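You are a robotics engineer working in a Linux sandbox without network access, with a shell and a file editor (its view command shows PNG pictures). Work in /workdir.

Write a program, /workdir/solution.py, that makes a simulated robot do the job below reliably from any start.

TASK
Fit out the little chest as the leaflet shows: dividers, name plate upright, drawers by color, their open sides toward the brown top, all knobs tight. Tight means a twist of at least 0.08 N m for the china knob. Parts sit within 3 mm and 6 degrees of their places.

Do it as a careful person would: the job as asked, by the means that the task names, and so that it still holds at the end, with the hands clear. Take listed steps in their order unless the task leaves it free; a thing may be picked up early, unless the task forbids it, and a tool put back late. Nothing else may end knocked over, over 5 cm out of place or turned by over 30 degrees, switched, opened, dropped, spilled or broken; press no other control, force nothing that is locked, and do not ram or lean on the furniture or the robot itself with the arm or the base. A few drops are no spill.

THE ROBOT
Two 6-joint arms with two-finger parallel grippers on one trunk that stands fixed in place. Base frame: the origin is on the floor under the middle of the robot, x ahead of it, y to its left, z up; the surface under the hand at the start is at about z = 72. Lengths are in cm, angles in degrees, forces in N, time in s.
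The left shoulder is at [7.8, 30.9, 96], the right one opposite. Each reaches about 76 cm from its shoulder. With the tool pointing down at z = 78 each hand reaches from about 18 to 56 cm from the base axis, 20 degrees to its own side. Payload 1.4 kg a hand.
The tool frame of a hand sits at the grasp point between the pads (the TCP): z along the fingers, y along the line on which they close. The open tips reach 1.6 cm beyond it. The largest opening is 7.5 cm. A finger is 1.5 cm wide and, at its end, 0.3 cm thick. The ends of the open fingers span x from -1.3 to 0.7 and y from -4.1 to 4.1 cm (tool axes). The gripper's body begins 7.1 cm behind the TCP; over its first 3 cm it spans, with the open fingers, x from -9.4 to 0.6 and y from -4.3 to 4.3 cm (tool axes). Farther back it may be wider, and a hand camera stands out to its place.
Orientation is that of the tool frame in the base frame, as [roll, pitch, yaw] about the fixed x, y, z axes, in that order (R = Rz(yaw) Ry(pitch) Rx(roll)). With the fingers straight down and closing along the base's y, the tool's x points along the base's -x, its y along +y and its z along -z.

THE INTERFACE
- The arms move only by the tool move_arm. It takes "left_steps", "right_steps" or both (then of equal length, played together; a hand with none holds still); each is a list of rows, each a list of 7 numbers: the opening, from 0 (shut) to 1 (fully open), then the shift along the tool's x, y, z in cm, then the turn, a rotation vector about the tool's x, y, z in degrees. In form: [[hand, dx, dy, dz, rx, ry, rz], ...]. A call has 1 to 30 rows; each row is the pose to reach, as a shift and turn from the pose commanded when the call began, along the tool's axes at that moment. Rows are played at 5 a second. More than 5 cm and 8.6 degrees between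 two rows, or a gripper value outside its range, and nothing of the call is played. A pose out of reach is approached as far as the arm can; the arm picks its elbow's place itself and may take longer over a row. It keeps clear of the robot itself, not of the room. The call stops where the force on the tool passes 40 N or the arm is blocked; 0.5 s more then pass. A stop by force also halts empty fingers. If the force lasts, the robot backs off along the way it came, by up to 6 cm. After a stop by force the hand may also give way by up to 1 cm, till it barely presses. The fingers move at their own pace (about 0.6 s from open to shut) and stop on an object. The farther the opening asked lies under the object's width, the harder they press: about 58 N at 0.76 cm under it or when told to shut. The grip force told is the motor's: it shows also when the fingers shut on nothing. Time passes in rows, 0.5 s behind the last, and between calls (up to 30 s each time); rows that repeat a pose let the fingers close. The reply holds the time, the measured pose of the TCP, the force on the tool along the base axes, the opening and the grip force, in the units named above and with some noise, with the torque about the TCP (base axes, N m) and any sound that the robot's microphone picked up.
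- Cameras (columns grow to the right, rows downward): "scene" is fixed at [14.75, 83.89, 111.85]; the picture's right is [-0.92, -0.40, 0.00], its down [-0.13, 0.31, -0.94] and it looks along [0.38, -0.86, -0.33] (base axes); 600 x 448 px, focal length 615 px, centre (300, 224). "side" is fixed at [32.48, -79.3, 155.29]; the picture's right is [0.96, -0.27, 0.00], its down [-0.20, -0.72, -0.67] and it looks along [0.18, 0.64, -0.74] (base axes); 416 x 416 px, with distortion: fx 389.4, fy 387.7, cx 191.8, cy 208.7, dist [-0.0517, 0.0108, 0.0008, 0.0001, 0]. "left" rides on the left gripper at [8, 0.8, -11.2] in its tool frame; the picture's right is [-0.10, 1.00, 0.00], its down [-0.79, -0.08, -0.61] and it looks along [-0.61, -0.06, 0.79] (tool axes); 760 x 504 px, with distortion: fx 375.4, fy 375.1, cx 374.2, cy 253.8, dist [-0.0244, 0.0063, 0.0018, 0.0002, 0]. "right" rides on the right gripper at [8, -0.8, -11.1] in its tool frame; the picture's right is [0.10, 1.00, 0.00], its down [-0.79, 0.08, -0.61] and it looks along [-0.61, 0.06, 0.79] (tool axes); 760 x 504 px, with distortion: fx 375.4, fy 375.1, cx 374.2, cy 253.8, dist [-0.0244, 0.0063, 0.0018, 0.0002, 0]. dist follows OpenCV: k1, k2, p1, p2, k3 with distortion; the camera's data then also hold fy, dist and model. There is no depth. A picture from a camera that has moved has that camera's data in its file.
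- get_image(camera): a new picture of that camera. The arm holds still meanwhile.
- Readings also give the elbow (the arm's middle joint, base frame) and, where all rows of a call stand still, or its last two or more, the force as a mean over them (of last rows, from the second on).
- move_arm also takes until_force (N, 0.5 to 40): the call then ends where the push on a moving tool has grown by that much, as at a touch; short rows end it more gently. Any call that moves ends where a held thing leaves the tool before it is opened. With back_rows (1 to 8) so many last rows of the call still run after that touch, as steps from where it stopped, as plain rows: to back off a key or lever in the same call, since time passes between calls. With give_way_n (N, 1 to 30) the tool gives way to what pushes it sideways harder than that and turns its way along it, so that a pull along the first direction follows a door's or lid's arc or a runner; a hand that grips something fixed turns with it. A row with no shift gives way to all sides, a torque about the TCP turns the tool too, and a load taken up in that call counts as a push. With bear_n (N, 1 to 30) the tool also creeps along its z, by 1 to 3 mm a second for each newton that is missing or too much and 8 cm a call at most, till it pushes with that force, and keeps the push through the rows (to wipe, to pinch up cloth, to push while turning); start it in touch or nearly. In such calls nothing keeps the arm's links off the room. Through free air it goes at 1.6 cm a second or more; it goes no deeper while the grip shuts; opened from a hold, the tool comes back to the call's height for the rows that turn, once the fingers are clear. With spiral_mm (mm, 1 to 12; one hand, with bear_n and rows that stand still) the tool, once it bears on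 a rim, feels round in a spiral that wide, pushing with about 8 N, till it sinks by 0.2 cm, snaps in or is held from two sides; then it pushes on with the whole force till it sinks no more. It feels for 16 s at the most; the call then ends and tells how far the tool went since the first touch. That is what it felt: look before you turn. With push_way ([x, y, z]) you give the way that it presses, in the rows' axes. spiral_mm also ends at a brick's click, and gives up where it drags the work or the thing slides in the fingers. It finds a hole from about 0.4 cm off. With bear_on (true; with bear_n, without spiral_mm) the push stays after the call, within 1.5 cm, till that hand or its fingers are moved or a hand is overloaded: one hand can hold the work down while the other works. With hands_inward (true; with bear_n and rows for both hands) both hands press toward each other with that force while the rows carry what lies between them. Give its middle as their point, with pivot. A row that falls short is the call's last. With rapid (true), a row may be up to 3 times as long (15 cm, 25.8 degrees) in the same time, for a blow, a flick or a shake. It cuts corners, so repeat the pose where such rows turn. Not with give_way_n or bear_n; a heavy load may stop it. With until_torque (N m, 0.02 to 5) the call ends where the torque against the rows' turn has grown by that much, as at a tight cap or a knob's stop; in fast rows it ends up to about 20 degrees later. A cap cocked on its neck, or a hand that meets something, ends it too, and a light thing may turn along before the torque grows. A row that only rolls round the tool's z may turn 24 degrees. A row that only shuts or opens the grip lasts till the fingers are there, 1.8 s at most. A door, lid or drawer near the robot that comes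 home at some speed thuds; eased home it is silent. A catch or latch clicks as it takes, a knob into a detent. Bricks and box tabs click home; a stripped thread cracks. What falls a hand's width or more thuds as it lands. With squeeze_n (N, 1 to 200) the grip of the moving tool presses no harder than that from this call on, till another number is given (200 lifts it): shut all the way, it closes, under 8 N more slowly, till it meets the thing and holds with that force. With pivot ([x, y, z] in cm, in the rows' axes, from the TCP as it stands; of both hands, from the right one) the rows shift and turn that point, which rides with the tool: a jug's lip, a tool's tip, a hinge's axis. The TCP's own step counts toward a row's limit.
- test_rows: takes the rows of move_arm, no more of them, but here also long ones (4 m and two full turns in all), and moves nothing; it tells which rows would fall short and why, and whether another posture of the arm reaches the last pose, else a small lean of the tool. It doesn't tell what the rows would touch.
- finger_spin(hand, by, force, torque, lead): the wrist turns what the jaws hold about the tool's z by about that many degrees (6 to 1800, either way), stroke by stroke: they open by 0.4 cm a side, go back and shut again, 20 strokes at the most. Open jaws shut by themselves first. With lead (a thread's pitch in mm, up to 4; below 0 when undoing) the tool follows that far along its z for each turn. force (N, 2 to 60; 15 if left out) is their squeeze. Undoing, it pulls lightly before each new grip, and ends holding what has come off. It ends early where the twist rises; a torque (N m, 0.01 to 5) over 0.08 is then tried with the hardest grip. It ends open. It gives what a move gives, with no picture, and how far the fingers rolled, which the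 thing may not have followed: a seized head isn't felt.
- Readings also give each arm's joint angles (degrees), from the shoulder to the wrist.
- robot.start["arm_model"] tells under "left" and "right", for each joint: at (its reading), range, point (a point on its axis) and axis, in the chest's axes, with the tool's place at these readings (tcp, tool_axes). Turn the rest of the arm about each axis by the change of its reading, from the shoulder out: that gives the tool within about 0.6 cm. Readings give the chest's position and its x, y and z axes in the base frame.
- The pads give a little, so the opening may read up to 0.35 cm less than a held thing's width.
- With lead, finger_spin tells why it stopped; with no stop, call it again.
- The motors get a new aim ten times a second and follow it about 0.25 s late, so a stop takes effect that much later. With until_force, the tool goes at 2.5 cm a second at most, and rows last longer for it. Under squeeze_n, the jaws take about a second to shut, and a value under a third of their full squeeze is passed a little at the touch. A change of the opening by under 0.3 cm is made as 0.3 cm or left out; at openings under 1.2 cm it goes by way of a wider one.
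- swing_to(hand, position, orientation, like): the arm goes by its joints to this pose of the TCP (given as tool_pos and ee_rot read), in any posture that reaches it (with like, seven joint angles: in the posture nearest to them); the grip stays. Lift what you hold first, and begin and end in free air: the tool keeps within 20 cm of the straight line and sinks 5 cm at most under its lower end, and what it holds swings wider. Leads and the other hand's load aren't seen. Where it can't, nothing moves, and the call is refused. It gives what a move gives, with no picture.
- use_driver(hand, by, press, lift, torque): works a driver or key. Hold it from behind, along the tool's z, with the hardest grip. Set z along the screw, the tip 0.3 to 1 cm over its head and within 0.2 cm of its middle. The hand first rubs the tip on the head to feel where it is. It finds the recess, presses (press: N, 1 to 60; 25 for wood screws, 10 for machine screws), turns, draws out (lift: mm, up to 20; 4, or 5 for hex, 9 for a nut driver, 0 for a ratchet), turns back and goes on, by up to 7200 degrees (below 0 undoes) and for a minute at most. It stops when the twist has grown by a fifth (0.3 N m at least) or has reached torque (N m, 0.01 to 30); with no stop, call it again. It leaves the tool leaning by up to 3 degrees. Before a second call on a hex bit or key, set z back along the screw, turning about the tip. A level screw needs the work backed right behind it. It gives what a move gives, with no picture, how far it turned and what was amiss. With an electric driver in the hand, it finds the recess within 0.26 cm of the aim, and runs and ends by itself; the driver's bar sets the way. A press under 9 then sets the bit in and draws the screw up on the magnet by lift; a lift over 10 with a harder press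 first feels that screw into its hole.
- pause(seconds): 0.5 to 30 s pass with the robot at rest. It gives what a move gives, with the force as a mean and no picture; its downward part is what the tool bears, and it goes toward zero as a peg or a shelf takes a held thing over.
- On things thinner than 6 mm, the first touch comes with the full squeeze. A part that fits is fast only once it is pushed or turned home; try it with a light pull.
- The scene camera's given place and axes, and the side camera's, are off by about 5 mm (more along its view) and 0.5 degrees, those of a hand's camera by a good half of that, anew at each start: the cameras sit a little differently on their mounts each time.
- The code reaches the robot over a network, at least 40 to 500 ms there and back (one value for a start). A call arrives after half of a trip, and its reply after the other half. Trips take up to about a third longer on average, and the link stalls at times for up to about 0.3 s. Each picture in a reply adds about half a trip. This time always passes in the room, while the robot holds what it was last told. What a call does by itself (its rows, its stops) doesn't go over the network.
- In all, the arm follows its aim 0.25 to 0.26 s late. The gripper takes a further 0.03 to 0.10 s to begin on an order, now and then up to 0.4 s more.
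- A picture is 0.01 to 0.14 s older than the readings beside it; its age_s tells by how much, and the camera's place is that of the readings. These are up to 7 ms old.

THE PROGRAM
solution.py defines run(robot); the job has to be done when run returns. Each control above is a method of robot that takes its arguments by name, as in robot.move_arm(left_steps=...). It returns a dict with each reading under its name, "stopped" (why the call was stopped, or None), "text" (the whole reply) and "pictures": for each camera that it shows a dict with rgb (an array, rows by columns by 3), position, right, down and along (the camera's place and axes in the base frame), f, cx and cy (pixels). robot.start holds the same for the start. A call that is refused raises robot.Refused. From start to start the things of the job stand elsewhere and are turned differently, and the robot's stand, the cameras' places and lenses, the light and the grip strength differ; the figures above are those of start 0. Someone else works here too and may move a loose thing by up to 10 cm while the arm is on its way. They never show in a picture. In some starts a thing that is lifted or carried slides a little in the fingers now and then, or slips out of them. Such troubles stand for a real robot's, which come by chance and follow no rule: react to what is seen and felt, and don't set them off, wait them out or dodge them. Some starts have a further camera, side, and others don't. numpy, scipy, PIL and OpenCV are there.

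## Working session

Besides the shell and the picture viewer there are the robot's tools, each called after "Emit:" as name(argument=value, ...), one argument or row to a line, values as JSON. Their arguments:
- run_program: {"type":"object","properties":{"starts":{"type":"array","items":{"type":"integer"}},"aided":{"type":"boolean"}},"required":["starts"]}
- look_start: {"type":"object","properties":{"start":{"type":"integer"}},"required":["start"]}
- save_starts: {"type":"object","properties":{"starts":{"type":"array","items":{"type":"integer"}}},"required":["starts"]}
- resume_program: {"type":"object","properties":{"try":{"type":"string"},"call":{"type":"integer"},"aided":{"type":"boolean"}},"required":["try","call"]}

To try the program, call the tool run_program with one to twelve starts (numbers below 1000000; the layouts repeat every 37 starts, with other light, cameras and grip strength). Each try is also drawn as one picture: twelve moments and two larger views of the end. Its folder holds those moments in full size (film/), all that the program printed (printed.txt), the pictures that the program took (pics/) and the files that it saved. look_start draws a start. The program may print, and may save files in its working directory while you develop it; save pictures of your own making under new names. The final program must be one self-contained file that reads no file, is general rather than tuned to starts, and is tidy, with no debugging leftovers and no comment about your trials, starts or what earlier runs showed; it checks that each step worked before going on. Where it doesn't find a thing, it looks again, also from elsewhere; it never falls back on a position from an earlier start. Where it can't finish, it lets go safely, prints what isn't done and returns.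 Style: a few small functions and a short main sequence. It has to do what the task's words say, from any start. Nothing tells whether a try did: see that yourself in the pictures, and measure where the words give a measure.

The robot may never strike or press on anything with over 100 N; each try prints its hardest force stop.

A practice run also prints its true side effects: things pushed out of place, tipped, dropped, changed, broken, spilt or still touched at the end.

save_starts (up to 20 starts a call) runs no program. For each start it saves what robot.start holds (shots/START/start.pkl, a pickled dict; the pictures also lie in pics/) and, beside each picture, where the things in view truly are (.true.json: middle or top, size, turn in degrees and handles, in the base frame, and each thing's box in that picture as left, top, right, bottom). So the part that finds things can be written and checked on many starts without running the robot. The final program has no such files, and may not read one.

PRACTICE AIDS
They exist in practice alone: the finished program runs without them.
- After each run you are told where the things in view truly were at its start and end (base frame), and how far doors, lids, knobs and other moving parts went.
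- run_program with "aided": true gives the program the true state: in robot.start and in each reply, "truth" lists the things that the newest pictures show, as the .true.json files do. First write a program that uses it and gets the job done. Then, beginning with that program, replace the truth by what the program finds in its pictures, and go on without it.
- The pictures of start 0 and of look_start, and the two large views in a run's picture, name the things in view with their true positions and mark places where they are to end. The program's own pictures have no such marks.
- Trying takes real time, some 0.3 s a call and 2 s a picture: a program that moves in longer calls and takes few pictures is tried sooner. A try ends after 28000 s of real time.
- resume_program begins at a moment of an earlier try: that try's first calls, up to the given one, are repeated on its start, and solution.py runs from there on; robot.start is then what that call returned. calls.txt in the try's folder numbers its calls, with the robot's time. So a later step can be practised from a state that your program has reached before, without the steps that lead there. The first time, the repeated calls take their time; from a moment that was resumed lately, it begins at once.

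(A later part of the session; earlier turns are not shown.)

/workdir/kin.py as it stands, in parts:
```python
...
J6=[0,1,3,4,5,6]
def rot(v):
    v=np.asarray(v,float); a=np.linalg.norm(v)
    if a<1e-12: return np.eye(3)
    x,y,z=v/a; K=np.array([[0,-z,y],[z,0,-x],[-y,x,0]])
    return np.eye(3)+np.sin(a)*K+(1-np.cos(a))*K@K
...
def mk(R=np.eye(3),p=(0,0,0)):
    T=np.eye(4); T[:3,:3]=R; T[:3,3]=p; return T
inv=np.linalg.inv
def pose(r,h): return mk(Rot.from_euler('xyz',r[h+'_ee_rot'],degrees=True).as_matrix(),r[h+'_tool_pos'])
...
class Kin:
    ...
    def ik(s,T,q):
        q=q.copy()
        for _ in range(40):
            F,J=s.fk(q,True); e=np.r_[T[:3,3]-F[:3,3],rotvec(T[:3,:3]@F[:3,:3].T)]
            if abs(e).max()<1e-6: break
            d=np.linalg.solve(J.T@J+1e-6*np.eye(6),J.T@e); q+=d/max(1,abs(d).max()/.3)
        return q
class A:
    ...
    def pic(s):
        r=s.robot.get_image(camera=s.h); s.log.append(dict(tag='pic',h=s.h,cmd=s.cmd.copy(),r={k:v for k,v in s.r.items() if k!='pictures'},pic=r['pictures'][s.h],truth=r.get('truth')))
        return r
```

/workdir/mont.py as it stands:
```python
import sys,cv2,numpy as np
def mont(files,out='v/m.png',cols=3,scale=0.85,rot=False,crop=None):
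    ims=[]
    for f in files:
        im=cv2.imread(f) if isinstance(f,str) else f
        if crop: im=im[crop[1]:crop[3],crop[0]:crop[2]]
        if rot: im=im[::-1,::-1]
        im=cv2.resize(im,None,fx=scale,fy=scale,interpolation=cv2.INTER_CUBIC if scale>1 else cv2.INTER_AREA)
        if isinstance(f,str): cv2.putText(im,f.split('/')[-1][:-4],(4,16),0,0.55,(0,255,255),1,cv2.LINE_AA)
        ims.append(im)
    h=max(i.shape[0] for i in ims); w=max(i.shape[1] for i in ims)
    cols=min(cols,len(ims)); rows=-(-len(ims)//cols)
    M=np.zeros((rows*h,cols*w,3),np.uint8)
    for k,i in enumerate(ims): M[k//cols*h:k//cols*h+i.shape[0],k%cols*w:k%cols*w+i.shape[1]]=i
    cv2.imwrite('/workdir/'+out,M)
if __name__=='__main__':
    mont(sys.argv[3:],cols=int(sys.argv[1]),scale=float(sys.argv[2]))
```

Emit:
run_program(
  starts=[5,10],
  aided=true,
)

```text
start 5: the program ran to its end; ended at 455 s after 230 calls; force stops 0; side effects: none; picture: runs/006_start5/film.png
truly, at the start (base frame, cm): little chest frame middle [42.9, 5.0, 74.9], turned -7.0 degrees; long divider middle [52.7, -21.5, 75.1], turned -90.0 degrees; short divider middle [43.0, -25.0, 75.1], turned 0.0 degrees; short divider middle [43.0, -30.3, 75.1], turned 0.0 degrees; name plate middle [32.0, -27.5, 73.4], turned -90.0 degrees; red mini drawer middle [41.5, 33.5, 76.0], turned -90.0 degrees; yellow mini drawer middle [51.4, 47.5, 76.0], turned 151.0 degrees; green mini drawer middle [36.0, 53.5, 75.1], turned 0.0 degrees; pink mini drawer middle [52.5, 35.7, 76.0], turned -95.0 degrees; teal mini drawer middle [41.5, 43.5, 76.0], turned 90.0 degrees; grey mini drawer middle [28.6, 35.2, 76.0], turned 31.0 degrees; china knob middle [41.8, -7.9, 73.2], turned 157.0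 degrees; china knob middle [46.8, -21.5, 74.1], turned 28.0 degrees; china knob middle [41.4, -15.4, 74.1], turned 49.0 degrees; china knob middle [39.1, -22.1, 74.1], turned 93.0 degrees; china knob middle [25.7, 0.4, 73.2], turned -27.0 degrees
truly, at the end (base frame, cm): little chest frame middle [42.9, 5.0, 74.9], turned -7.0 degrees; long divider middle [52.7, -21.5, 75.1], turned -90.0 degrees; short divider middle [43.0, -25.0, 75.1], turned 0.0 degrees; short divider middle [43.0, -30.3, 75.1], turned 0.0 degrees; name plate middle [32.0, -27.5, 73.4], turned -90.0 degrees; red mini drawer middle [41.5, 33.5, 76.0], turned -90.0 degrees; yellow mini drawer middle [51.4, 47.5, 76.0], turned 151.0 degrees; green mini drawer middle [36.0, 53.5, 75.1], turned 0.0 degrees; pink mini drawer middle [52.5, 35.7, 76.0], turned -95.0 degrees; teal mini drawer middle [41.5, 43.5, 76.0], turned 90.0 degrees; grey mini drawer middle [28.6, 35.2, 76.0], turned 31.0 degrees; china knob middle [41.8, -7.9, 73.2], turned 157.0 degrees; china knob middle [46.8, -21.5, 74.1], turned 28.0 degrees; china knob middle [41.4, -15.4, 74.1], turned 49.0 degrees; china knob middle [39.1, -22.1, 74.1], turned 93.0 degrees; china knob middle [25.7, 0.4, 73.2], turned -27.0 degrees

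start 10: the program ran to its end; ended at 449 s after 230 calls; force stops 0; side effects: none; picture: runs/006_start10/film.png
truly, at the start (base frame, cm): little chest frame middle [41.2, 0.9, 74.9], turned -96.0 degrees; long divider middle [57.7, -26.5, 75.1], turned -90.0 degrees; short divider middle [48.0, -30.0, 75.1], turned 0.0 degrees; short divider middle [48.0, -35.3, 75.1], turned 0.0 degrees; name plate middle [41.0, -46.3, 72.5], turned -164.0 degrees; red mini drawer middle [44.4, 30.6, 76.0], turned -8.0 degrees; yellow mini drawer middle [55.3, 44.2, 76.0], turned 20.0 degrees; green mini drawer middle [30.8, 37.6, 75.6], turned 36.0 degrees; pink mini drawer middle [59.4, 24.5, 76.0], turned 161.0 degrees; teal mini drawer middle [47.4, 38.8, 76.0], turned 91.0 degrees; grey mini drawer middle [34.4, 27.8, 76.0], turned -140.0 degrees; china knob middle [51.1, -13.5, 73.2], turned -142.0 degrees; china knob middle [51.5, -23.8, 74.1], turned 0.0 degrees; china knob middle [44.5, -18.3, 74.1], turned 0.0 degrees; china knob middle [46.0, -22.5, 74.1], turned -17.0 degrees; china knob middle [29.1, -18.4, 73.2], turned 139.0 degrees
truly, at the end (base frame, cm): little chest frame middle [41.2, 0.9, 74.9], turned -96.0 degrees; long divider middle [57.7, -26.5, 75.1], turned -90.0 degrees; short divider middle [48.0, -30.0, 75.1], turned 0.0 degrees; short divider middle [48.0, -35.3, 75.1], turned 0.0 degrees; name plate middle [41.0, -46.3, 72.5], turned -164.0 degrees; red mini drawer middle [44.4, 30.6, 76.0], turned -8.0 degrees; yellow mini drawer middle [55.3, 44.2, 76.0], turned 20.0 degrees; green mini drawer middle [30.8, 37.6, 75.6], turned 36.0 degrees; pink mini drawer middle [59.4, 24.5, 76.0], turned 161.0 degrees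; teal mini drawer middle [47.4, 38.8, 76.0], turned 91.0 degrees; grey mini drawer middle [34.4, 27.8, 76.0], turned -140.0 degrees; china knob middle [51.1, -13.5, 73.2], turned -142.0 degrees; china knob middle [51.5, -23.8, 74.1], turned 0.0 degrees; china knob middle [44.5, -18.3, 74.1], turned 0.0 degrees; china knob middle [46.0, -22.5, 74.1], turned -17.0 degrees; china knob middle [29.1, -18.4, 73.2], turned 139.0 degrees
```

```bash
cd /workdir; cat > an2.py <<'E'
from kin import *
import sys
np.set_printoptions(precision=2,suppress=True,linewidth=200)
for d in sys.argv[1:]:
  am,log=pickle.load(open(d+'/log.pkl','rb'))
  K={h:Kin({'arm_model':am},h) for h in am}
  G={}
  for e in log:
    h=e['h']; r=e['r']; q=np.radians(r[h+'_joint angles'])[J6]
    if e['tag'][0]!='d': continue
    qc=K[h].ik(e['cmd'],q); P=pose(r,h)
    G.setdefault((h,e['tag']),[]).append(np.r_[P[:3,3]-e['cmd'][:3,3],np.degrees(K[h].ik(P,q)-qc)])
  for k,v in G.items(): v=np.array(v); print(k,'mean',v.mean(0),'sd',v.std(0))
E
python3 an2.py runs/006_start5 runs/006_start10; python3 -c "
from mont import *
import glob
f=sorted(glob.glob('runs/006_start5/pics/*_right.png'))[1:]
mont(f[:12],rot=True,cols=4,scale=.65)
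"
```

```text
('right', 'dnone') mean [-0.15 -0.02 -0.36  0.08  0.3   0.35 -0.11  0.01  0.1 ] sd [0.13 0.09 0.28 0.12 0.21 0.57 0.48 0.17 0.23]
('right', 'dfast') mean [-0.06 -0.04 -0.25  0.    0.3   0.06  0.01 -0.02 -0.08] sd [0.1  0.07 0.21 0.05 0.31 0.59 0.25 0.06 0.08]
('right', 'dslow') mean [-0.06 -0.06 -0.13  0.    0.18  0.01  0.13  0.05  0.  ] sd [0.1  0.06 0.19 0.06 0.11 0.4  0.2  0.05 0.11]
('right', 'dshort') mean [-0.12 -0.04 -0.15  0.02 -0.13  0.64 -0.28 -0.08 -0.08] sd [0.07 0.06 0.22 0.08 0.26 0.51 0.33 0.1  0.1 ]
('left', 'dnone') mean [ 0.01 -0.11  0.11  0.08  0.02 -0.32  0.11 -0.03  0.08] sd [0.13 0.19 0.37 0.24 0.33 0.55 0.27 0.14 0.28]
('left', 'dfast') mean [-0.05  0.03 -0.12  0.01  0.12  0.08  0.    0.   -0.11] sd [0.09 0.05 0.18 0.09 0.24 0.45 0.32 0.11 0.07]
('left', 'dslow') mean [-0.03  0.   -0.12  0.03  0.23 -0.13  0.1   0.06  0.05] sd [0.07 0.07 0.14 0.07 0.2  0.61 0.36 0.08 0.07]
('left', 'dshort') mean [-0.12 -0.06 -0.25  0.12  0.16  0.32 -0.21 -0.06  0.03] sd [0.06 0.12 0.18 0.08 0.24 0.58 0.29 0.09 0.13]
('right', 'dnone') mean [-0.07 -0.06 -0.08 -0.01 -0.17  0.52 -0.21  0.   -0.01] sd [0.22 0.25 0.32 0.32 0.35 0.38 0.25 0.22 0.3 ]
('right', 'dfast') mean [-0.09 -0.03 -0.07  0.05 -0.01  0.22 -0.    0.02 -0.07] sd [0.04 0.04 0.12 0.03 0.23 0.56 0.38 0.09 0.09]
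('right', 'dslow') mean [-0.05 -0.04 -0.09  0.02 -0.14  0.47 -0.23  0.05  0.03] sd [0.06 0.02 0.1  0.04 0.24 0.3  0.19 0.05 0.07]
('right', 'dshort') mean [-0.06 -0.09 -0.18  0.   -0.1   0.62 -0.32  0.11 -0.11] sd [0.05 0.03 0.09 0.05 0.26 0.37 0.25 0.03 0.11]
('left', 'dnone') mean [-0.1   0.09 -0.32 -0.06  0.31  0.24 -0.   -0.08  0.14] sd [0.16 0.17 0.06 0.22 0.11 0.3  0.17 0.24 0.3 ]
('left', 'dfast') mean [ 0.01  0.02 -0.1  -0.    0.26 -0.25  0.15  0.05 -0.09] sd [0.03 0.03 0.11 0.02 0.15 0.16 0.14 0.07 0.09]
('left', 'dslow') mean [-0.03  0.01 -0.27  0.    0.22  0.22 -0.21 -0.    0.03] sd [0.08 0.05 0.17 0.03 0.17 0.46 0.24 0.11 0.1 ]
('left', 'dshort') mean [-0.08  0.   -0.02  0.06  0.12 -0.15  0.26  0.01 -0.09] sd [0.06 0.06 0.16 0.03 0.14 0.42 0.2  0.07 0.14]
```

View /workdir/v/m.png

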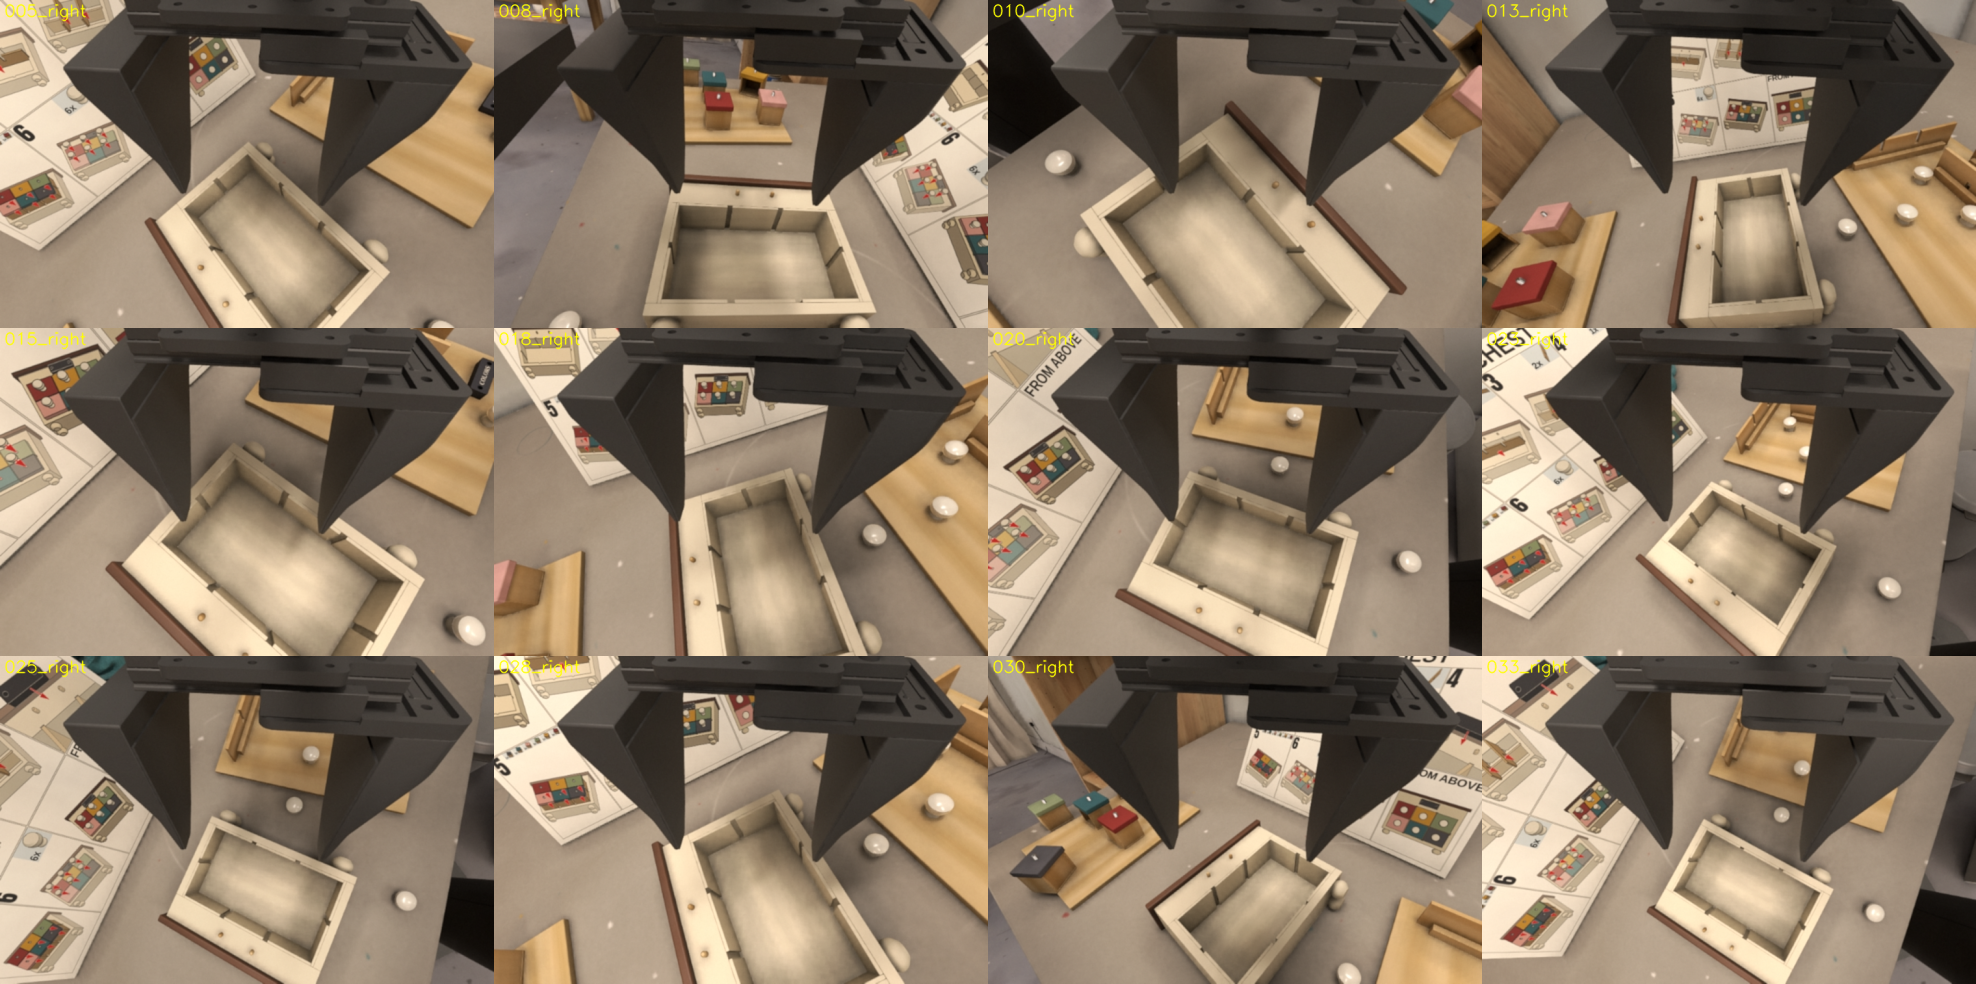

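```bash
cd /workdir; cat > zoom.py <<'E'
import sys,cv2,numpy as np
def zoom(f,box,s=4,out='v/z.png',grid=20,gamma=1):
    im=cv2.imread(f) if isinstance(f,str) else f
    x0,y0,x1,y1=box
    im=cv2.resize(im[y0:y1,x0:x1],None,fx=s,fy=s,interpolation=cv2.INTER_CUBIC)
    if gamma!=1: im=(255*(im/255.)**gamma).astype(np.uint8)
    if grid:
      for x in range(-(-x0//grid)*grid,x1,grid):
        X=int((x-x0+.5)*s); cv2.line(im,(X,0),(X,8),(0,255,255)); cv2.putText(im,str(x),(X-12,20),0,.4,(0,255,255))
        for y in range(-(-y0//grid)*grid,y1,grid): cv2.circle(im,(X,int((y-y0+.5)*s)),1,(255,0,0),-1)
      for y in range(-(-y0//grid)*grid,y1,grid):
        Y=int((y-y0+.5)*s); cv2.line(im,(0,Y),(8,Y),(0,255,255)); cv2.putText(im,str(y),(10,Y+4),0,.4,(0,255,255))
    if out: cv2.imwrite('/workdir/'+out,im)
    return im
if __name__=='__main__':
    zoom(sys.argv[1],[int(v) for v in sys.argv[2:6]],float(sys.argv[6]),*(sys.argv[7:8]))
E
python3 zoom.py runs/006_start5/pics/015_right.png 100 0 610 340 3.5; python3 zoom.py runs/006_start5/pics/008_right.png 150 0 550 250 4 v/z2.png
```

```text
(no output)
```

View /workdir/v/z.png

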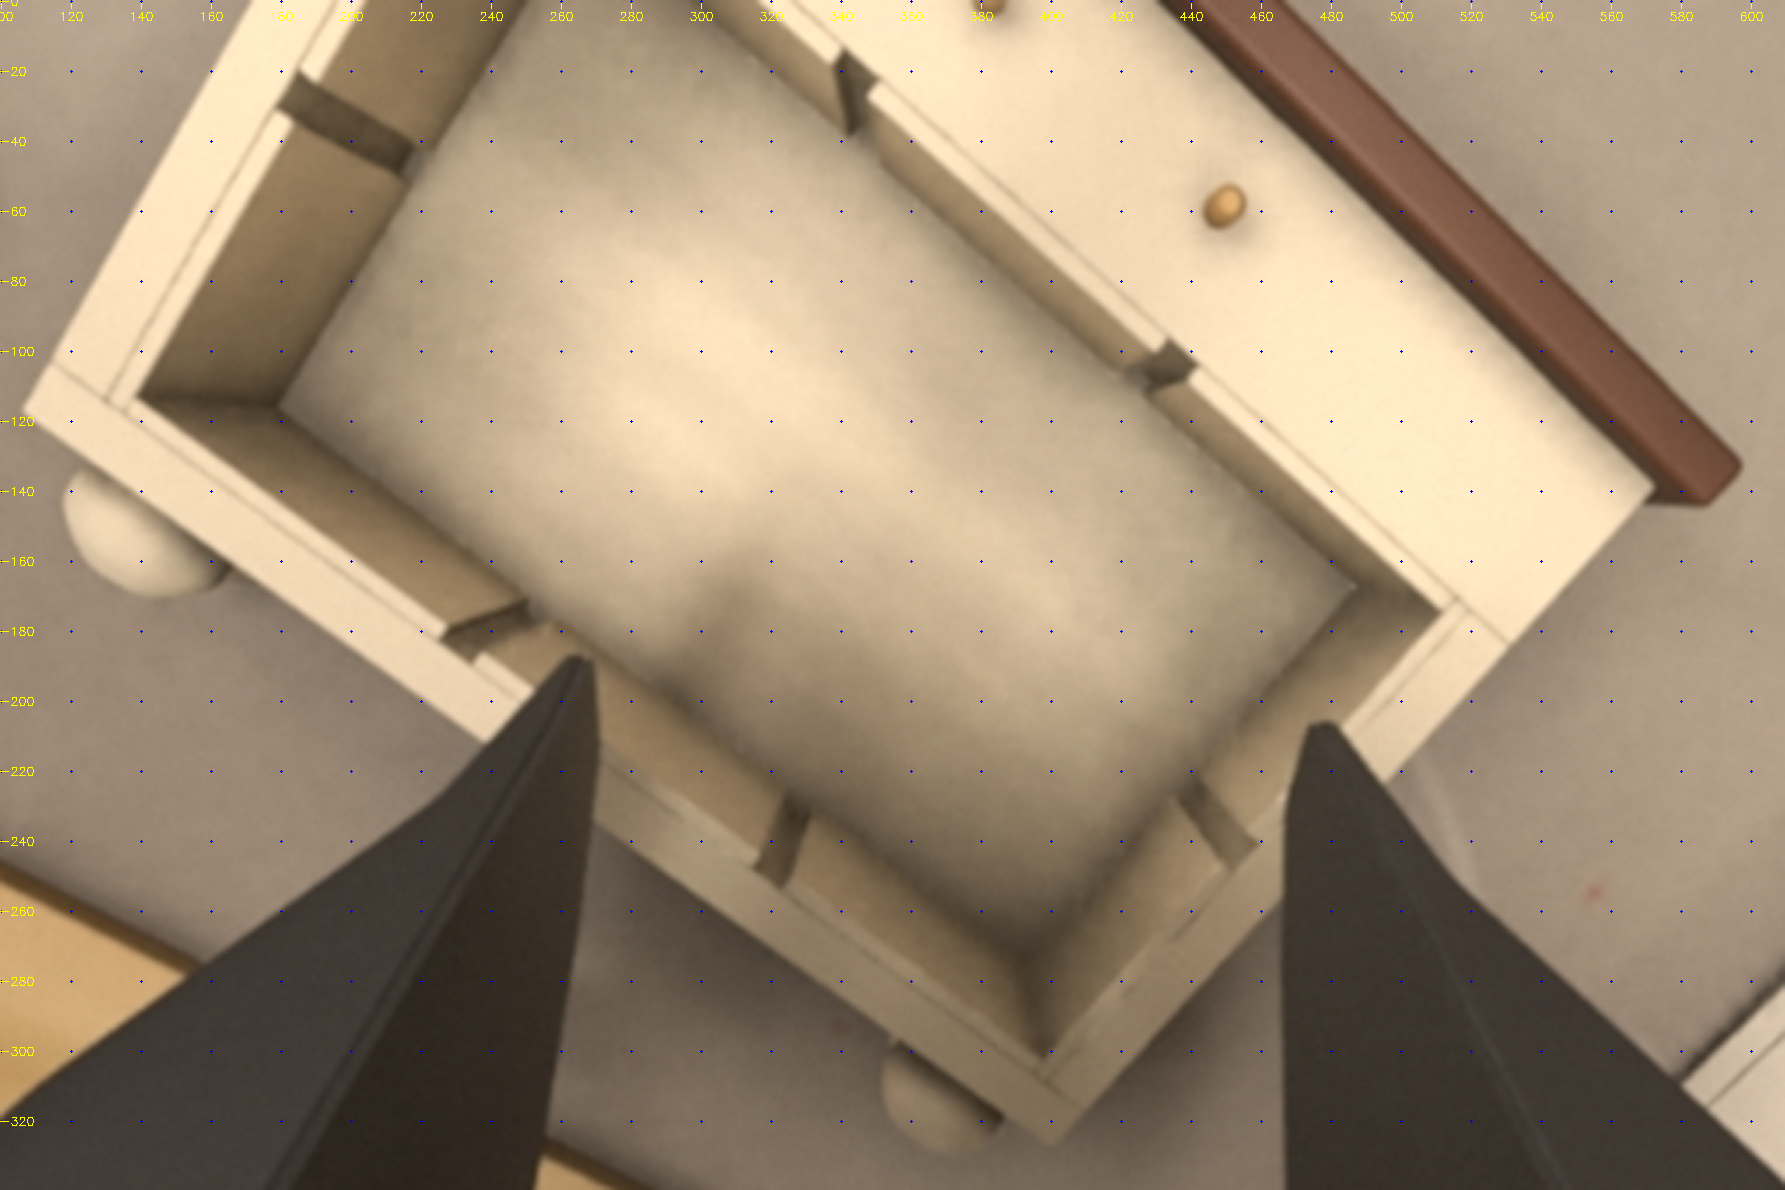

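View /workdir/v/z2.png

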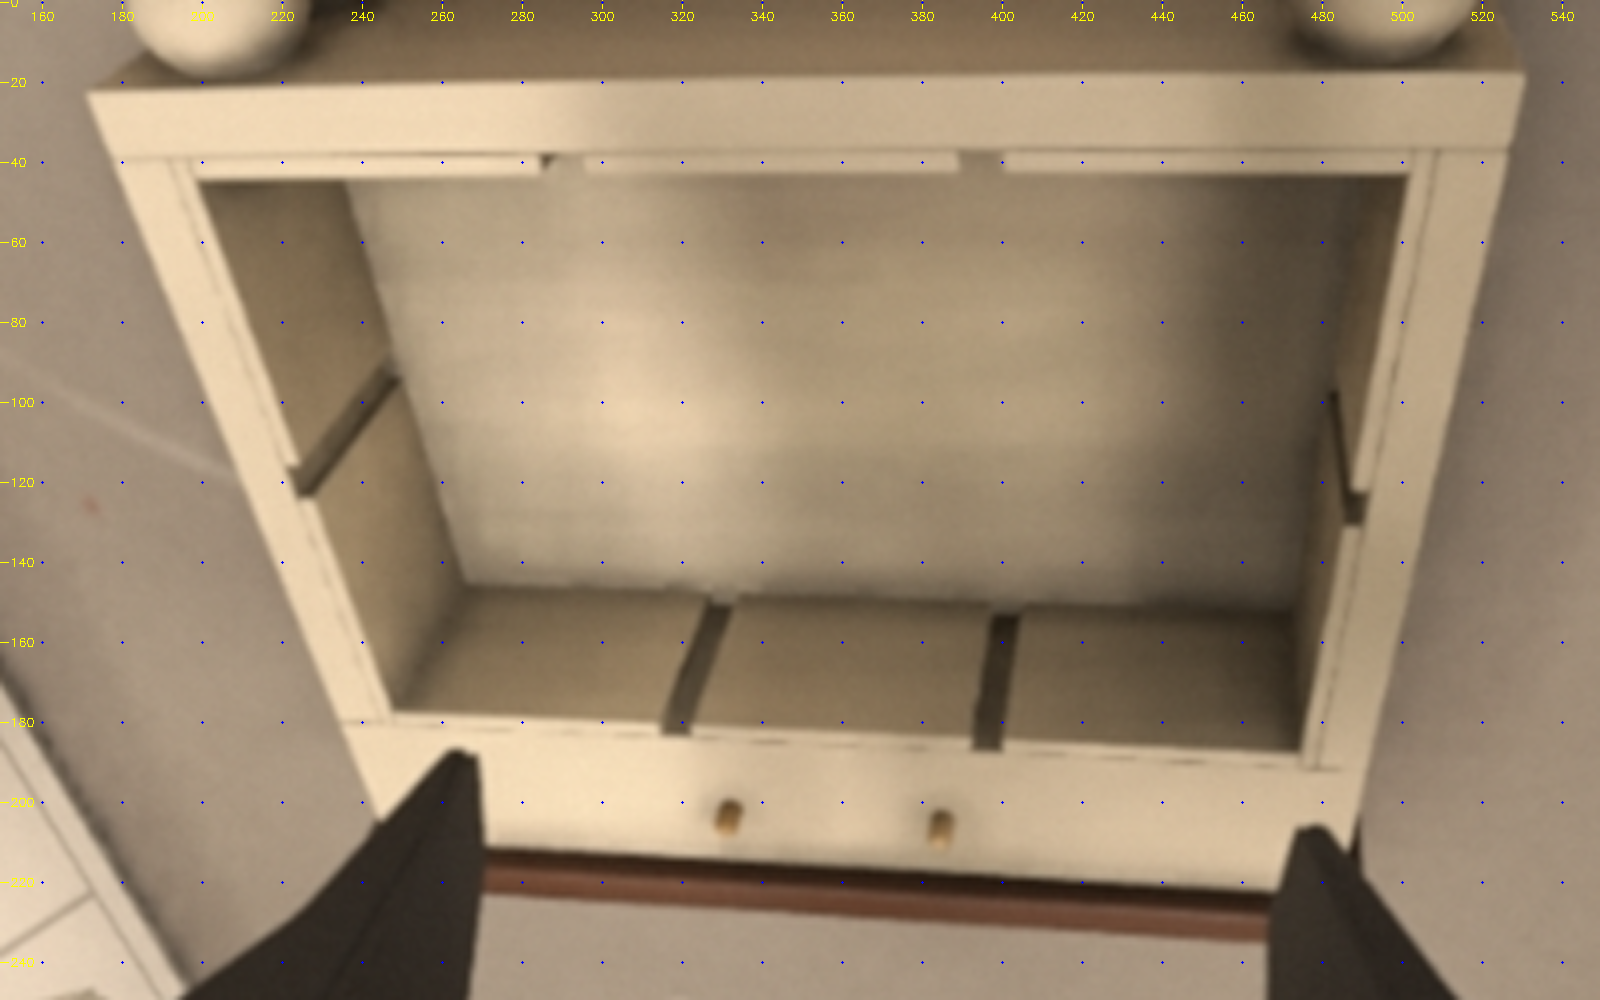

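```bash
cd /workdir; cat > vis0.py <<'E'
from kin import *
import cv2
from scipy import ndimage
class View:
    def __init__(s,pic):
        s.K=np.array([[pic['f'],0,pic['cx']],[0,pic.get('fy',pic['f']),pic['cy']],[0,0,1.]])
        s.rgb=cv2.undistort(np.ascontiguousarray(pic['rgb']),s.K,np.array(pic.get('dist',np.zeros(5)),float))
        s.T=mk(Rot.from_matrix(np.array([pic['right'],pic['down'],pic['along']]).T).as_matrix(),pic['position'])
        s.im=cv2.GaussianBlur(s.rgb.astype(np.float32),(0,0),.6)
        g=s.im.max(2)
        dark=cv2.morphologyEx((g<85).astype(np.uint8),cv2.MORPH_OPEN,np.ones((5,5)))
        n,l=cv2.connectedComponents(dark); k=np.bincount(l[-30:,200:560].ravel()); k[0]=0
        s.free=cv2.dilate((l==k.argmax()).astype(np.uint8),np.ones((9,9)))==0
        s.free[:3]=s.free[-3:]=False; s.free[:,:3]=s.free[:,-3:]=False
    def px(s,P): return P[...,:2]/P[...,2:]*[s.K[0,0],s.K[1,1]]+s.K[:2,2]
def ap(T,P): return P@T[:3,:3].T+T[:3,3]
def hidden(P,eye,boxes):
    d=eye-P; d=d/np.linalg.norm(d,axis=1)[:,None]; d=np.where(abs(d)<1e-9,1e-9,d)
    a=(boxes[None,:,0]+.01-P[:,None])/d[:,None]; b=(boxes[None,:,1]-.01-P[:,None])/d[:,None]
    t0=np.minimum(a,b).max(2); t1=np.maximum(a,b).min(2)
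    return ((t1>np.maximum(t0,0))).any(1)
def samples(edges,counts):
    P=[];D=[];I=[]
    for i,((a,b),n) in enumerate(zip(edges,counts)):
        t=(np.arange(n)+.5)/n; P.append(a+t[:,None]*(b-a)); D.append(np.tile((b-a)/np.linalg.norm(b-a),(n,1))); I+= [i]*n
    return np.vstack(P),np.vstack(D),np.array(I)
def measure(v,C,P,D,rng):
    """returns uv, normal, candidate offsets and strengths"""
    Q=ap(C,P); uv=v.px(Q); t=v.px(Q+.01*D@C[:3,:3].T)-uv; t/=np.linalg.norm(t,axis=1)[:,None]+1e-9
    n=np.c_[-t[:,1],t[:,0]]; o=np.arange(-rng-2,rng+2.1,.5)
    prof=0
    for k in (-1,0,1):
        G=(uv[:,None]+n[:,None]*o[None,:,None]+k*t[:,None]).astype(np.float32)
        prof=prof+cv2.remap(v.im,G[...,0],G[...,1],cv2.INTER_LINEAR,borderMode=cv2.BORDER_REPLICATE)/3
    fr=cv2.remap(v.free.astype(np.uint8),G[...,0],G[...,1],cv2.INTER_NEAREST)[:,1:-1]
    g=np.linalg.norm(prof[:,2:]-prof[:,:-2],axis=2)*fr; o=o[1:-1]
    a,b,c=g[:,:-2],g[:,1:-1],g[:,2:]
    pk=(b>a)&(b>=c)&(b>3)
    off=o[1:-1]+.25*(a-c)/np.where(pk,a-2*b+c,-1)*pk
    return uv,n,off,b*pk
def visible(v,C,P,boxes):
    Q=ap(C,P); uv=np.round(v.px(Q)).astype(int); h,w=v.free.shape
    ok=(Q[:,2]>3)&(uv[:,0]>=0)&(uv[:,0]<w)&(uv[:,1]>=0)&(uv[:,1]<h)
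    ok[ok]=v.free[uv[ok,1],uv[ok,0]]
    ok[ok]=~hidden(P[ok],inv(C)[:3,3],boxes)
    return ok
def match(v,C,P,D,rng):
    uv,n,off,st=measure(v,C,P,D,rng)
    sc=np.minimum(st,25)*np.exp(-.5*(off/(rng*.6))**2); k=sc.argmax(1); i=np.arange(len(k))
    return uv+n*off[i,k][:,None],n,np.minimum(st[i,k],20)/20*(sc[i,k]>0)
def fit(v,C,P,D,boxes,ranges=(14,10,7,5,3,2,2)):
    for rng in ranges:
        ok=visible(v,C,P,boxes); p=P[ok]
        if ok.sum()<10: return C,0
        m,n,w=match(v,C,p,D[ok],rng)
        for it in range(4):
            Q=ap(C,p); r=((m-v.px(Q))*n).sum(1); c=Q.mean(0)
            g=np.c_[n*v.K[0,0]/Q[:,2:],-(n*Q[:,:2]).sum(1)*v.K[0,0]/Q[:,2]**2]
            Jm=np.c_[g,np.cross(Q-c,g)]; W=w/(1+(r/(rng*.25))**2)
            d=np.linalg.solve(Jm.T@(Jm*W[:,None])+np.diag([5,5,5,500,500,500]),Jm.T@(W*r))
            R=rot(d[3:]); C=mk(R,c-R@c+d[:3])@C
    return C,(w*(abs(r)<1)).mean()
def draw(v,C,P,boxes,s=2,im=None):
    if im is None: im=cv2.resize(v.rgb[...,::-1],None,fx=s,fy=s,interpolation=cv2.INTER_CUBIC)
    ok=visible(v,C,P,boxes)
    for u in v.px(ap(C,P[ok])): cv2.circle(im,tuple(int(x) for x in np.round((u+.5)*s-.5)),1,(0,255,0),-1)
    return im
def search(v,C,P,D,boxes,R=40):
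    ok=visible(v,C,P,boxes); Q=ap(C,P[ok]); uv=v.px(Q); t=v.px(Q+.01*D[ok]@C[:3,:3].T)-uv; t/=np.linalg.norm(t,axis=1)[:,None]+1e-9
    im=cv2.GaussianBlur(v.im,(0,0),2).mean(2); gx=cv2.Sobel(im,-1,1,0)/8*v.free; gy=cv2.Sobel(im,-1,0,1)/8*v.free
    gx=np.pad(gx,R+1); gy=np.pad(gy,R+1); S=0
    for (x,y),(a,b) in zip(np.round(uv).astype(int),t):
        X=gx[y+1:y+2*R+2,x+1:x+2*R+2]; Y=gy[y+1:y+2*R+2,x+1:x+2*R+2]
        S=S+np.minimum(abs(-b*X+a*Y),6)-np.minimum(abs(a*X+b*Y),6)
    y,x=np.unravel_index(S.argmax(),S.shape)
    return mk(rot([-(y-R)/v.K[0,0],(x-R)/v.K[0,0],0]))@C
E
cat > geo_frame.py <<'E'
from vis0 import *
from mont import mont
from scipy.optimize import least_squares
G0=dict(ix=8.6,iy=4.85,iy2=4.85,ox=9.9,yb=-6.15,yt=8.0,H=5.0,fl=.6,bx=10.4,bt=8.8,bh=5.8,gw=.3,gd=.3,gx=2.95,b0=8.0)
def model(g):
    ix,iy,iy2,ox,yb,yt,H,fl,bx,bt,bh,gw,gd,gx,b0=[g[k] for k in G0]
    E=[]
    def line(*pts):
        for a,b in zip(pts,pts[1:]): E.append((np.array(a,float),np.array(b,float)))
    line((-ox,yt,H),(-ox,yb,H),(ox,yb,H),(ox,yt,H))
    line((-bx,b0,bh),(bx,b0,bh),(bx,bt,bh),(-bx,bt,bh),(-bx,b0,bh))
    line((-ox,yt,H),(ox,yt,H))
    B=[((-ox,yb,0),(ox,yt,fl)),((-bx,b0,0),(bx,bt,bh)),((-ox,yb,0),(ox,-iy2-gd,H)),((-ox,iy+gd,0),(ox,yt,H)),((-ox,yb,0),(-ix-gd,yt,H)),((ix+gd,yb,0),(ox,yt,H))]
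    for s in (-1,1):
        for a,b in ((-iy2,-gw),(gw,iy)):
            line((s*ix,a,H),(s*ix,b,H)); line((s*ix,a,fl),(s*ix,b,fl))
            B.append(((min(s*ix,s*ox),a,0),(max(s*ix,s*ox),b,H)))
        for a in (-gw,gw): line((s*ix,a,fl),(s*ix,a,H))
        y=iy if s>0 else -iy2
        for a,b in ((-ix,-gx-gw),(-gx+gw,gx-gw),(gx+gw,ix)):
            line((a,y,H),(b,y,H)); line((a,y,fl),(b,y,fl))
            B.append(((a,min(y,y+s),0),(b,max(y,y+s),H)))
        for a in (-gx-gw,-gx+gw,gx-gw,gx+gw): line((a,y,fl),(a,y,H))
    return E,np.array(B,float)
if __name__=='__main__':
    E,B=model(G0); cnt=[max(1,int(np.linalg.norm(a-b)/.3)) for a,b in E]
    P,D,I=samples(E,cnt); data=[]
    for d in ('runs/006_start5','runs/006_start10'):
        am,log=pickle.load(open(d+'/log.pkl','rb'))
        for h in ('right','left'):
            for e in [e for e in log if e['tag']=='pic' and e['h']==h][:20]:
                t=[t for t in e['truth'] if 'frame' in t['name']][0]
                F=mk(rot([0,0,np.radians(t['yaw'])]),[*t['centre'][:2],72])@mk(p=[0,-.4,0])
                v=View(e['pic']); C=search(v,inv(v.T)@F,P,D,B); C,sc=fit(v,C,P,D,B)
                data.append(dict(v=v,C=C,sc=sc,F=F,e=e,d=d,h=h))
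    print([round(x['sc'],2) for x in data])
    mont([draw(x['v'],x['C'],P,B,1) for x in data[:12]],cols=4,scale=.65)
    pickle.dump(data,open('fr.pkl','wb'))
E
time python3 geo_frame.py
```

```text
[np.float32(0.69), np.float32(0.59), np.float32(0.32), np.float32(0.56), np.float32(0.29), np.float32(0.5), np.float32(0.54), np.float32(0.61), np.float32(0.75), np.float32(0.4), np.float32(0.65), np.float32(0.78), np.float32(0.56), np.float32(0.59), np.float32(0.32), np.float32(0.38), np.float32(0.31), np.float32(0.35), np.float32(0.56), np.float32(0.62), np.float32(0.54), np.float32(0.59), np.float32(0.59), np.float32(0.68), np.float32(0.52), np.float32(0.58), np.float32(0.59), np.float32(0.53), np.float32(0.53), np.float32(0.53), np.float32(0.53), np.float32(0.56), np.float32(0.36), np.float32(0.61), np.float32(0.64), np.float32(0.65), np.float32(0.72), np.float32(0.67), np.float32(0.76), np.float32(0.59), np.float32(0.53), np.float32(0.56), np.float32(0.69), np.float32(0.56), np.float32(0.69), np.float32(0.57), np.float32(0.51), np.float32(0.61), np.float32(0.61), np.float32(0.65), np.float32(0.71), np.float32(0.56), np.float32(0.6), np.float32(0.57), np.float32(0.58), np.float32(0.67), np.float32(0.57), np.float32(0.61), np.float32(0.66), np.float32(0.7), np.float32(0.56), np.float32(0.69), np.float32(0.61), np.float32(0.63), np.float32(0.7), np.float32(0.58), np.float32(0.51), np.float32(0.62), np.float32(0.61), np.float32(0.63), np.float32(0.63), np.float32(0.62), np.float32(0.65), np.float32(0.64), np.float32(0.65), np.float32(0.6), np.float32(0.74), np.float32(0.63), np.float32(0.65), np.float32(0.66)]
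real	0m8.702s
user	0m7.316s
sys	0m1.748s
```

View /workdir/v/m.png

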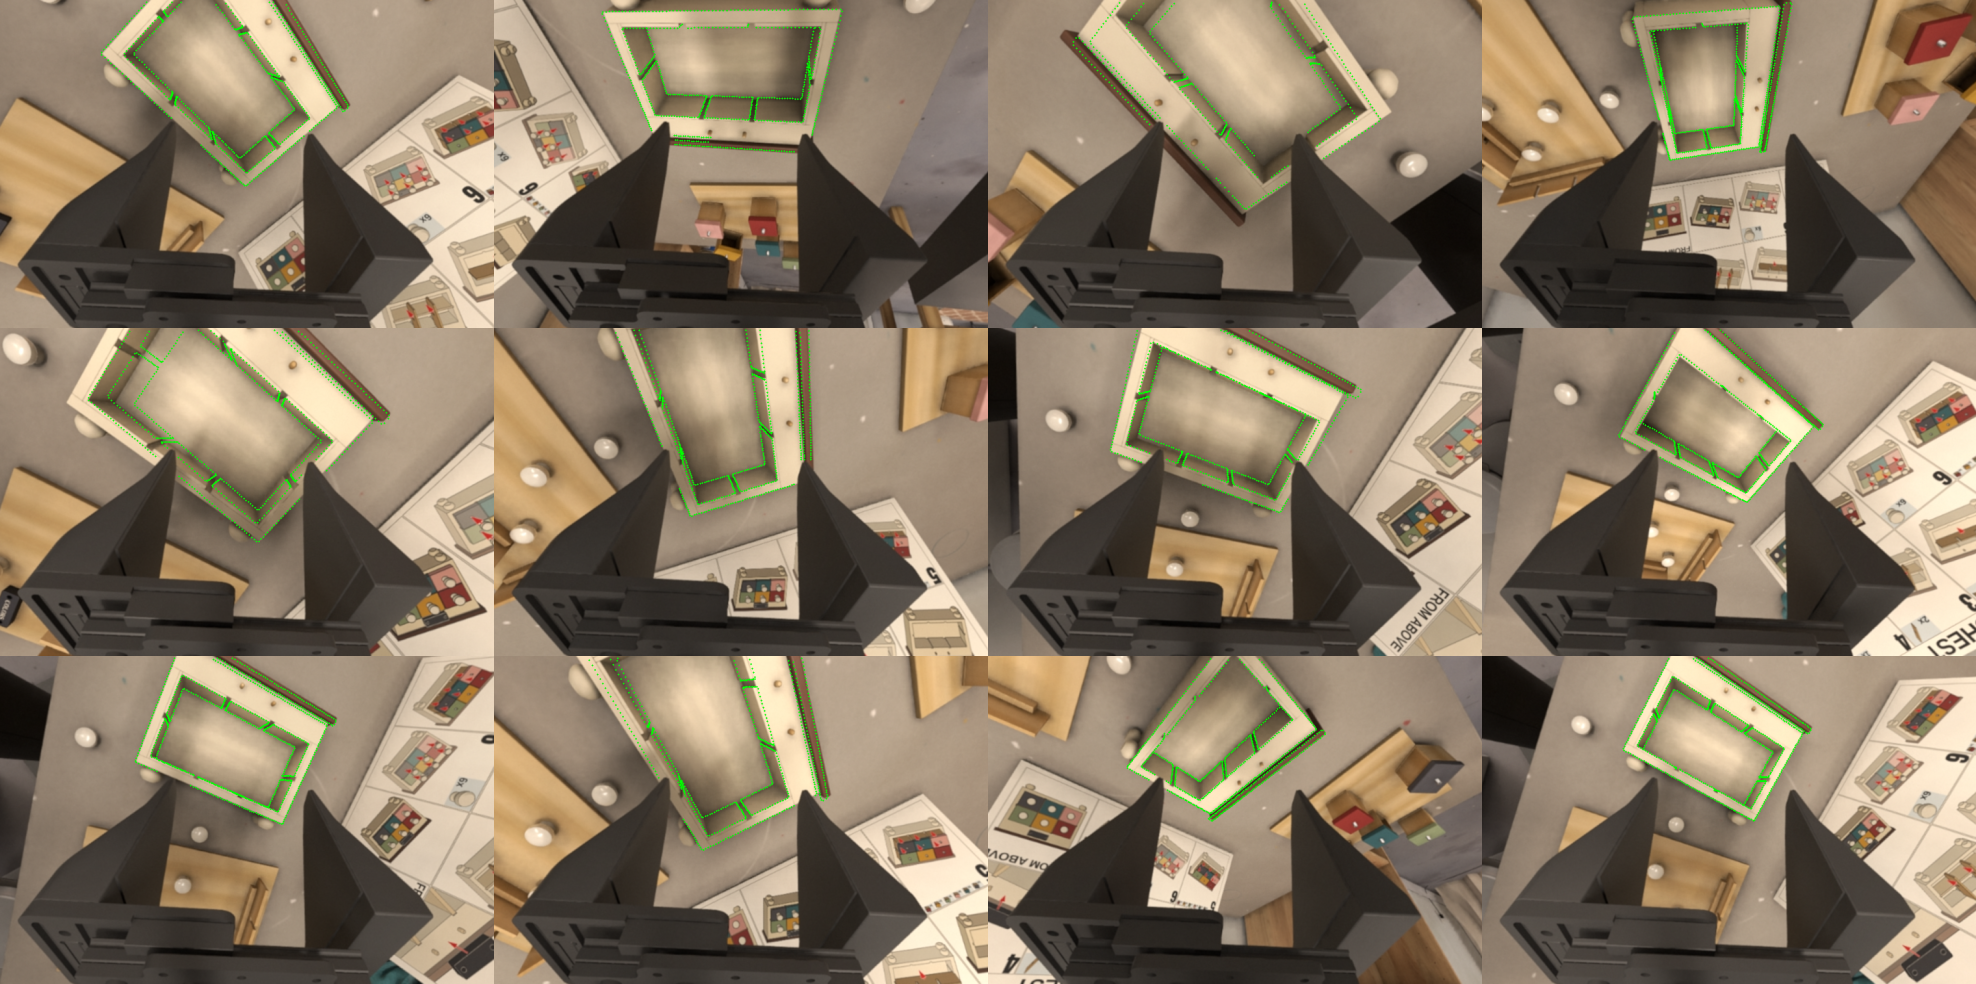

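```bash
cd /workdir; cat > bundle.py <<'E'
from vis0 import *
def bundle(data,model,G,fixed,step=.25,ranges=(5,4,3,2,2)):
    G=dict(G); E,B=model(G); cnt=[max(1,int(np.linalg.norm(a-b)/step)) for a,b in E]
    keys=[k for k in G if k not in fixed]
    for rng in ranges:
      for rep in range(2):
        E,B=model(G); P,D,I=samples(E,cnt)
        dP=np.array([(samples(model({**G,k:G[k]+.001})[0],cnt)[0]-P)/.001 for k in keys])
        H=np.eye(len(keys))*20.; b=np.zeros(len(keys)); keep=[]
        for x in data:
            v=x['v']; C,x['sc']=fit(v,x['C'],P,D,B,(rng,)); x['C']=C
            ok=visible(v,C,P,B)
            if ok.sum()<15: continue
            m,n,w=match(v,C,P[ok],D[ok],rng); Q=ap(C,P[ok]); r=((m-v.px(Q))*n).sum(1)
            g=np.c_[n*v.K[0,0]/Q[:,2:],-(n*Q[:,:2]).sum(1)*v.K[0,0]/Q[:,2]**2]
            Jm=np.c_[g,np.cross(Q-Q.mean(0),g)]; Jg=np.einsum('ij,kij->ik',g@C[:3,:3],dP[:,ok]); W=w/(1+(r/(rng*.25))**2)
            Ai=inv(Jm.T@(Jm*W[:,None])+1e-3*np.eye(6)); Bm=Jm.T@(Jg*W[:,None])
            H+=Jg.T@(Jg*W[:,None])-Bm.T@Ai@Bm; b+=Jg.T@(W*r)-Bm.T@Ai@(Jm.T@(W*r))
        d=np.linalg.solve(H,b)
        for k,u in zip(keys,d): G[k]+=u
      print(rng,{k:round(float(u),3) for k,u in G.items()},np.mean([x['sc'] for x in data]))
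    return G
E
cat > b1.py <<'E'
from geo_frame import *
from bundle import bundle
data=pickle.load(open('fr.pkl','rb'))
good=[x for x in data if x['sc']>.5]
G=bundle(good,model,G0,['bx','bh','gd'])
E,B=model(G); P,D,I=samples(E,[max(1,int(np.linalg.norm(a-b)/.3)) for a,b in E])
print([round(float(x['sc']),2) for x in good])
pickle.dump((G,[{k:(u if k!='v' else u.T) for k,u in x.items()} for x in good]),open('fr2.pkl','wb'))
x=good[1]; cv2.imwrite('v/z.png',draw(x['v'],x['C'],P,B,4)[:1000,600:2200])
E
time python3 b1.py
```

```text
5 {'ix': 8.667, 'iy': 4.914, 'iy2': 4.884, 'ox': 9.88, 'yb': -6.09, 'yt': 8.196, 'H': 4.969, 'fl': 0.495, 'bx': 10.4, 'bt': 9.064, 'bh': 5.8, 'gw': 0.314, 'gd': 0.3, 'gx': 2.968, 'b0': 8.171} 0.77084774
4 {'ix': 8.648, 'iy': 4.898, 'iy2': 4.877, 'ox': 9.855, 'yb': -6.081, 'yt': 8.288, 'H': 5.103, 'fl': 0.63, 'bx': 10.4, 'bt': 9.154, 'bh': 5.8, 'gw': 0.314, 'gd': 0.3, 'gx': 2.962, 'b0': 8.283} 0.7931931
3 {'ix': 8.632, 'iy': 4.881, 'iy2': 4.865, 'ox': 9.836, 'yb': -6.067, 'yt': 8.29, 'H': 5.167, 'fl': 0.695, 'bx': 10.4, 'bt': 9.169, 'bh': 5.8, 'gw': 0.313, 'gd': 0.3, 'gx': 2.956, 'b0': 8.319} 0.8691643
2 {'ix': 8.625, 'iy': 4.874, 'iy2': 4.86, 'ox': 9.828, 'yb': -6.061, 'yt': 8.283, 'H': 5.19, 'fl': 0.721, 'bx': 10.4, 'bt': 9.172, 'bh': 5.8, 'gw': 0.312, 'gd': 0.3, 'gx': 2.953, 'b0': 8.328} 0.8740857
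2 {'ix': 8.622, 'iy': 4.871, 'iy2': 4.858, 'ox': 9.824, 'yb': -6.058, 'yt': 8.278, 'H': 5.201, 'fl': 0.733, 'bx': 10.4, 'bt': 9.173, 'bh': 5.8, 'gw': 0.312, 'gd': 0.3, 'gx': 2.952, 'b0': 8.332} 0.87437326
[0.83, 0.91, 0.87, 0.76, 0.82, 0.91, 0.96, 0.92, 0.79, 0.83, 0.83, 0.95, 0.66, 0.93, 0.83, 0.81, 0.78, 0.87, 0.78, 0.74, 0.85, 0.82, 0.79, 0.82, 0.86, 0.91, 0.73, 0.82, 0.85, 0.93, 0.9, 0.91, 0.93, 0.87, 0.83, 0.94, 0.85, 0.91, 0.91, 0.95, 0.94, 0.96, 0.88, 0.84, 0.89, 0.92, 0.87, 0.87, 0.89, 0.88, 0.93, 0.86, 0.97, 0.88, 0.93, 0.94, 0.88, 0.91, 0.85, 0.85, 0.9, 0.92, 0.93, 0.92, 0.91, 0.87, 0.84, 0.91, 0.98, 0.94, 0.86]
real	0m6.877s
user	0m6.298s
sys	0m0.741s
```

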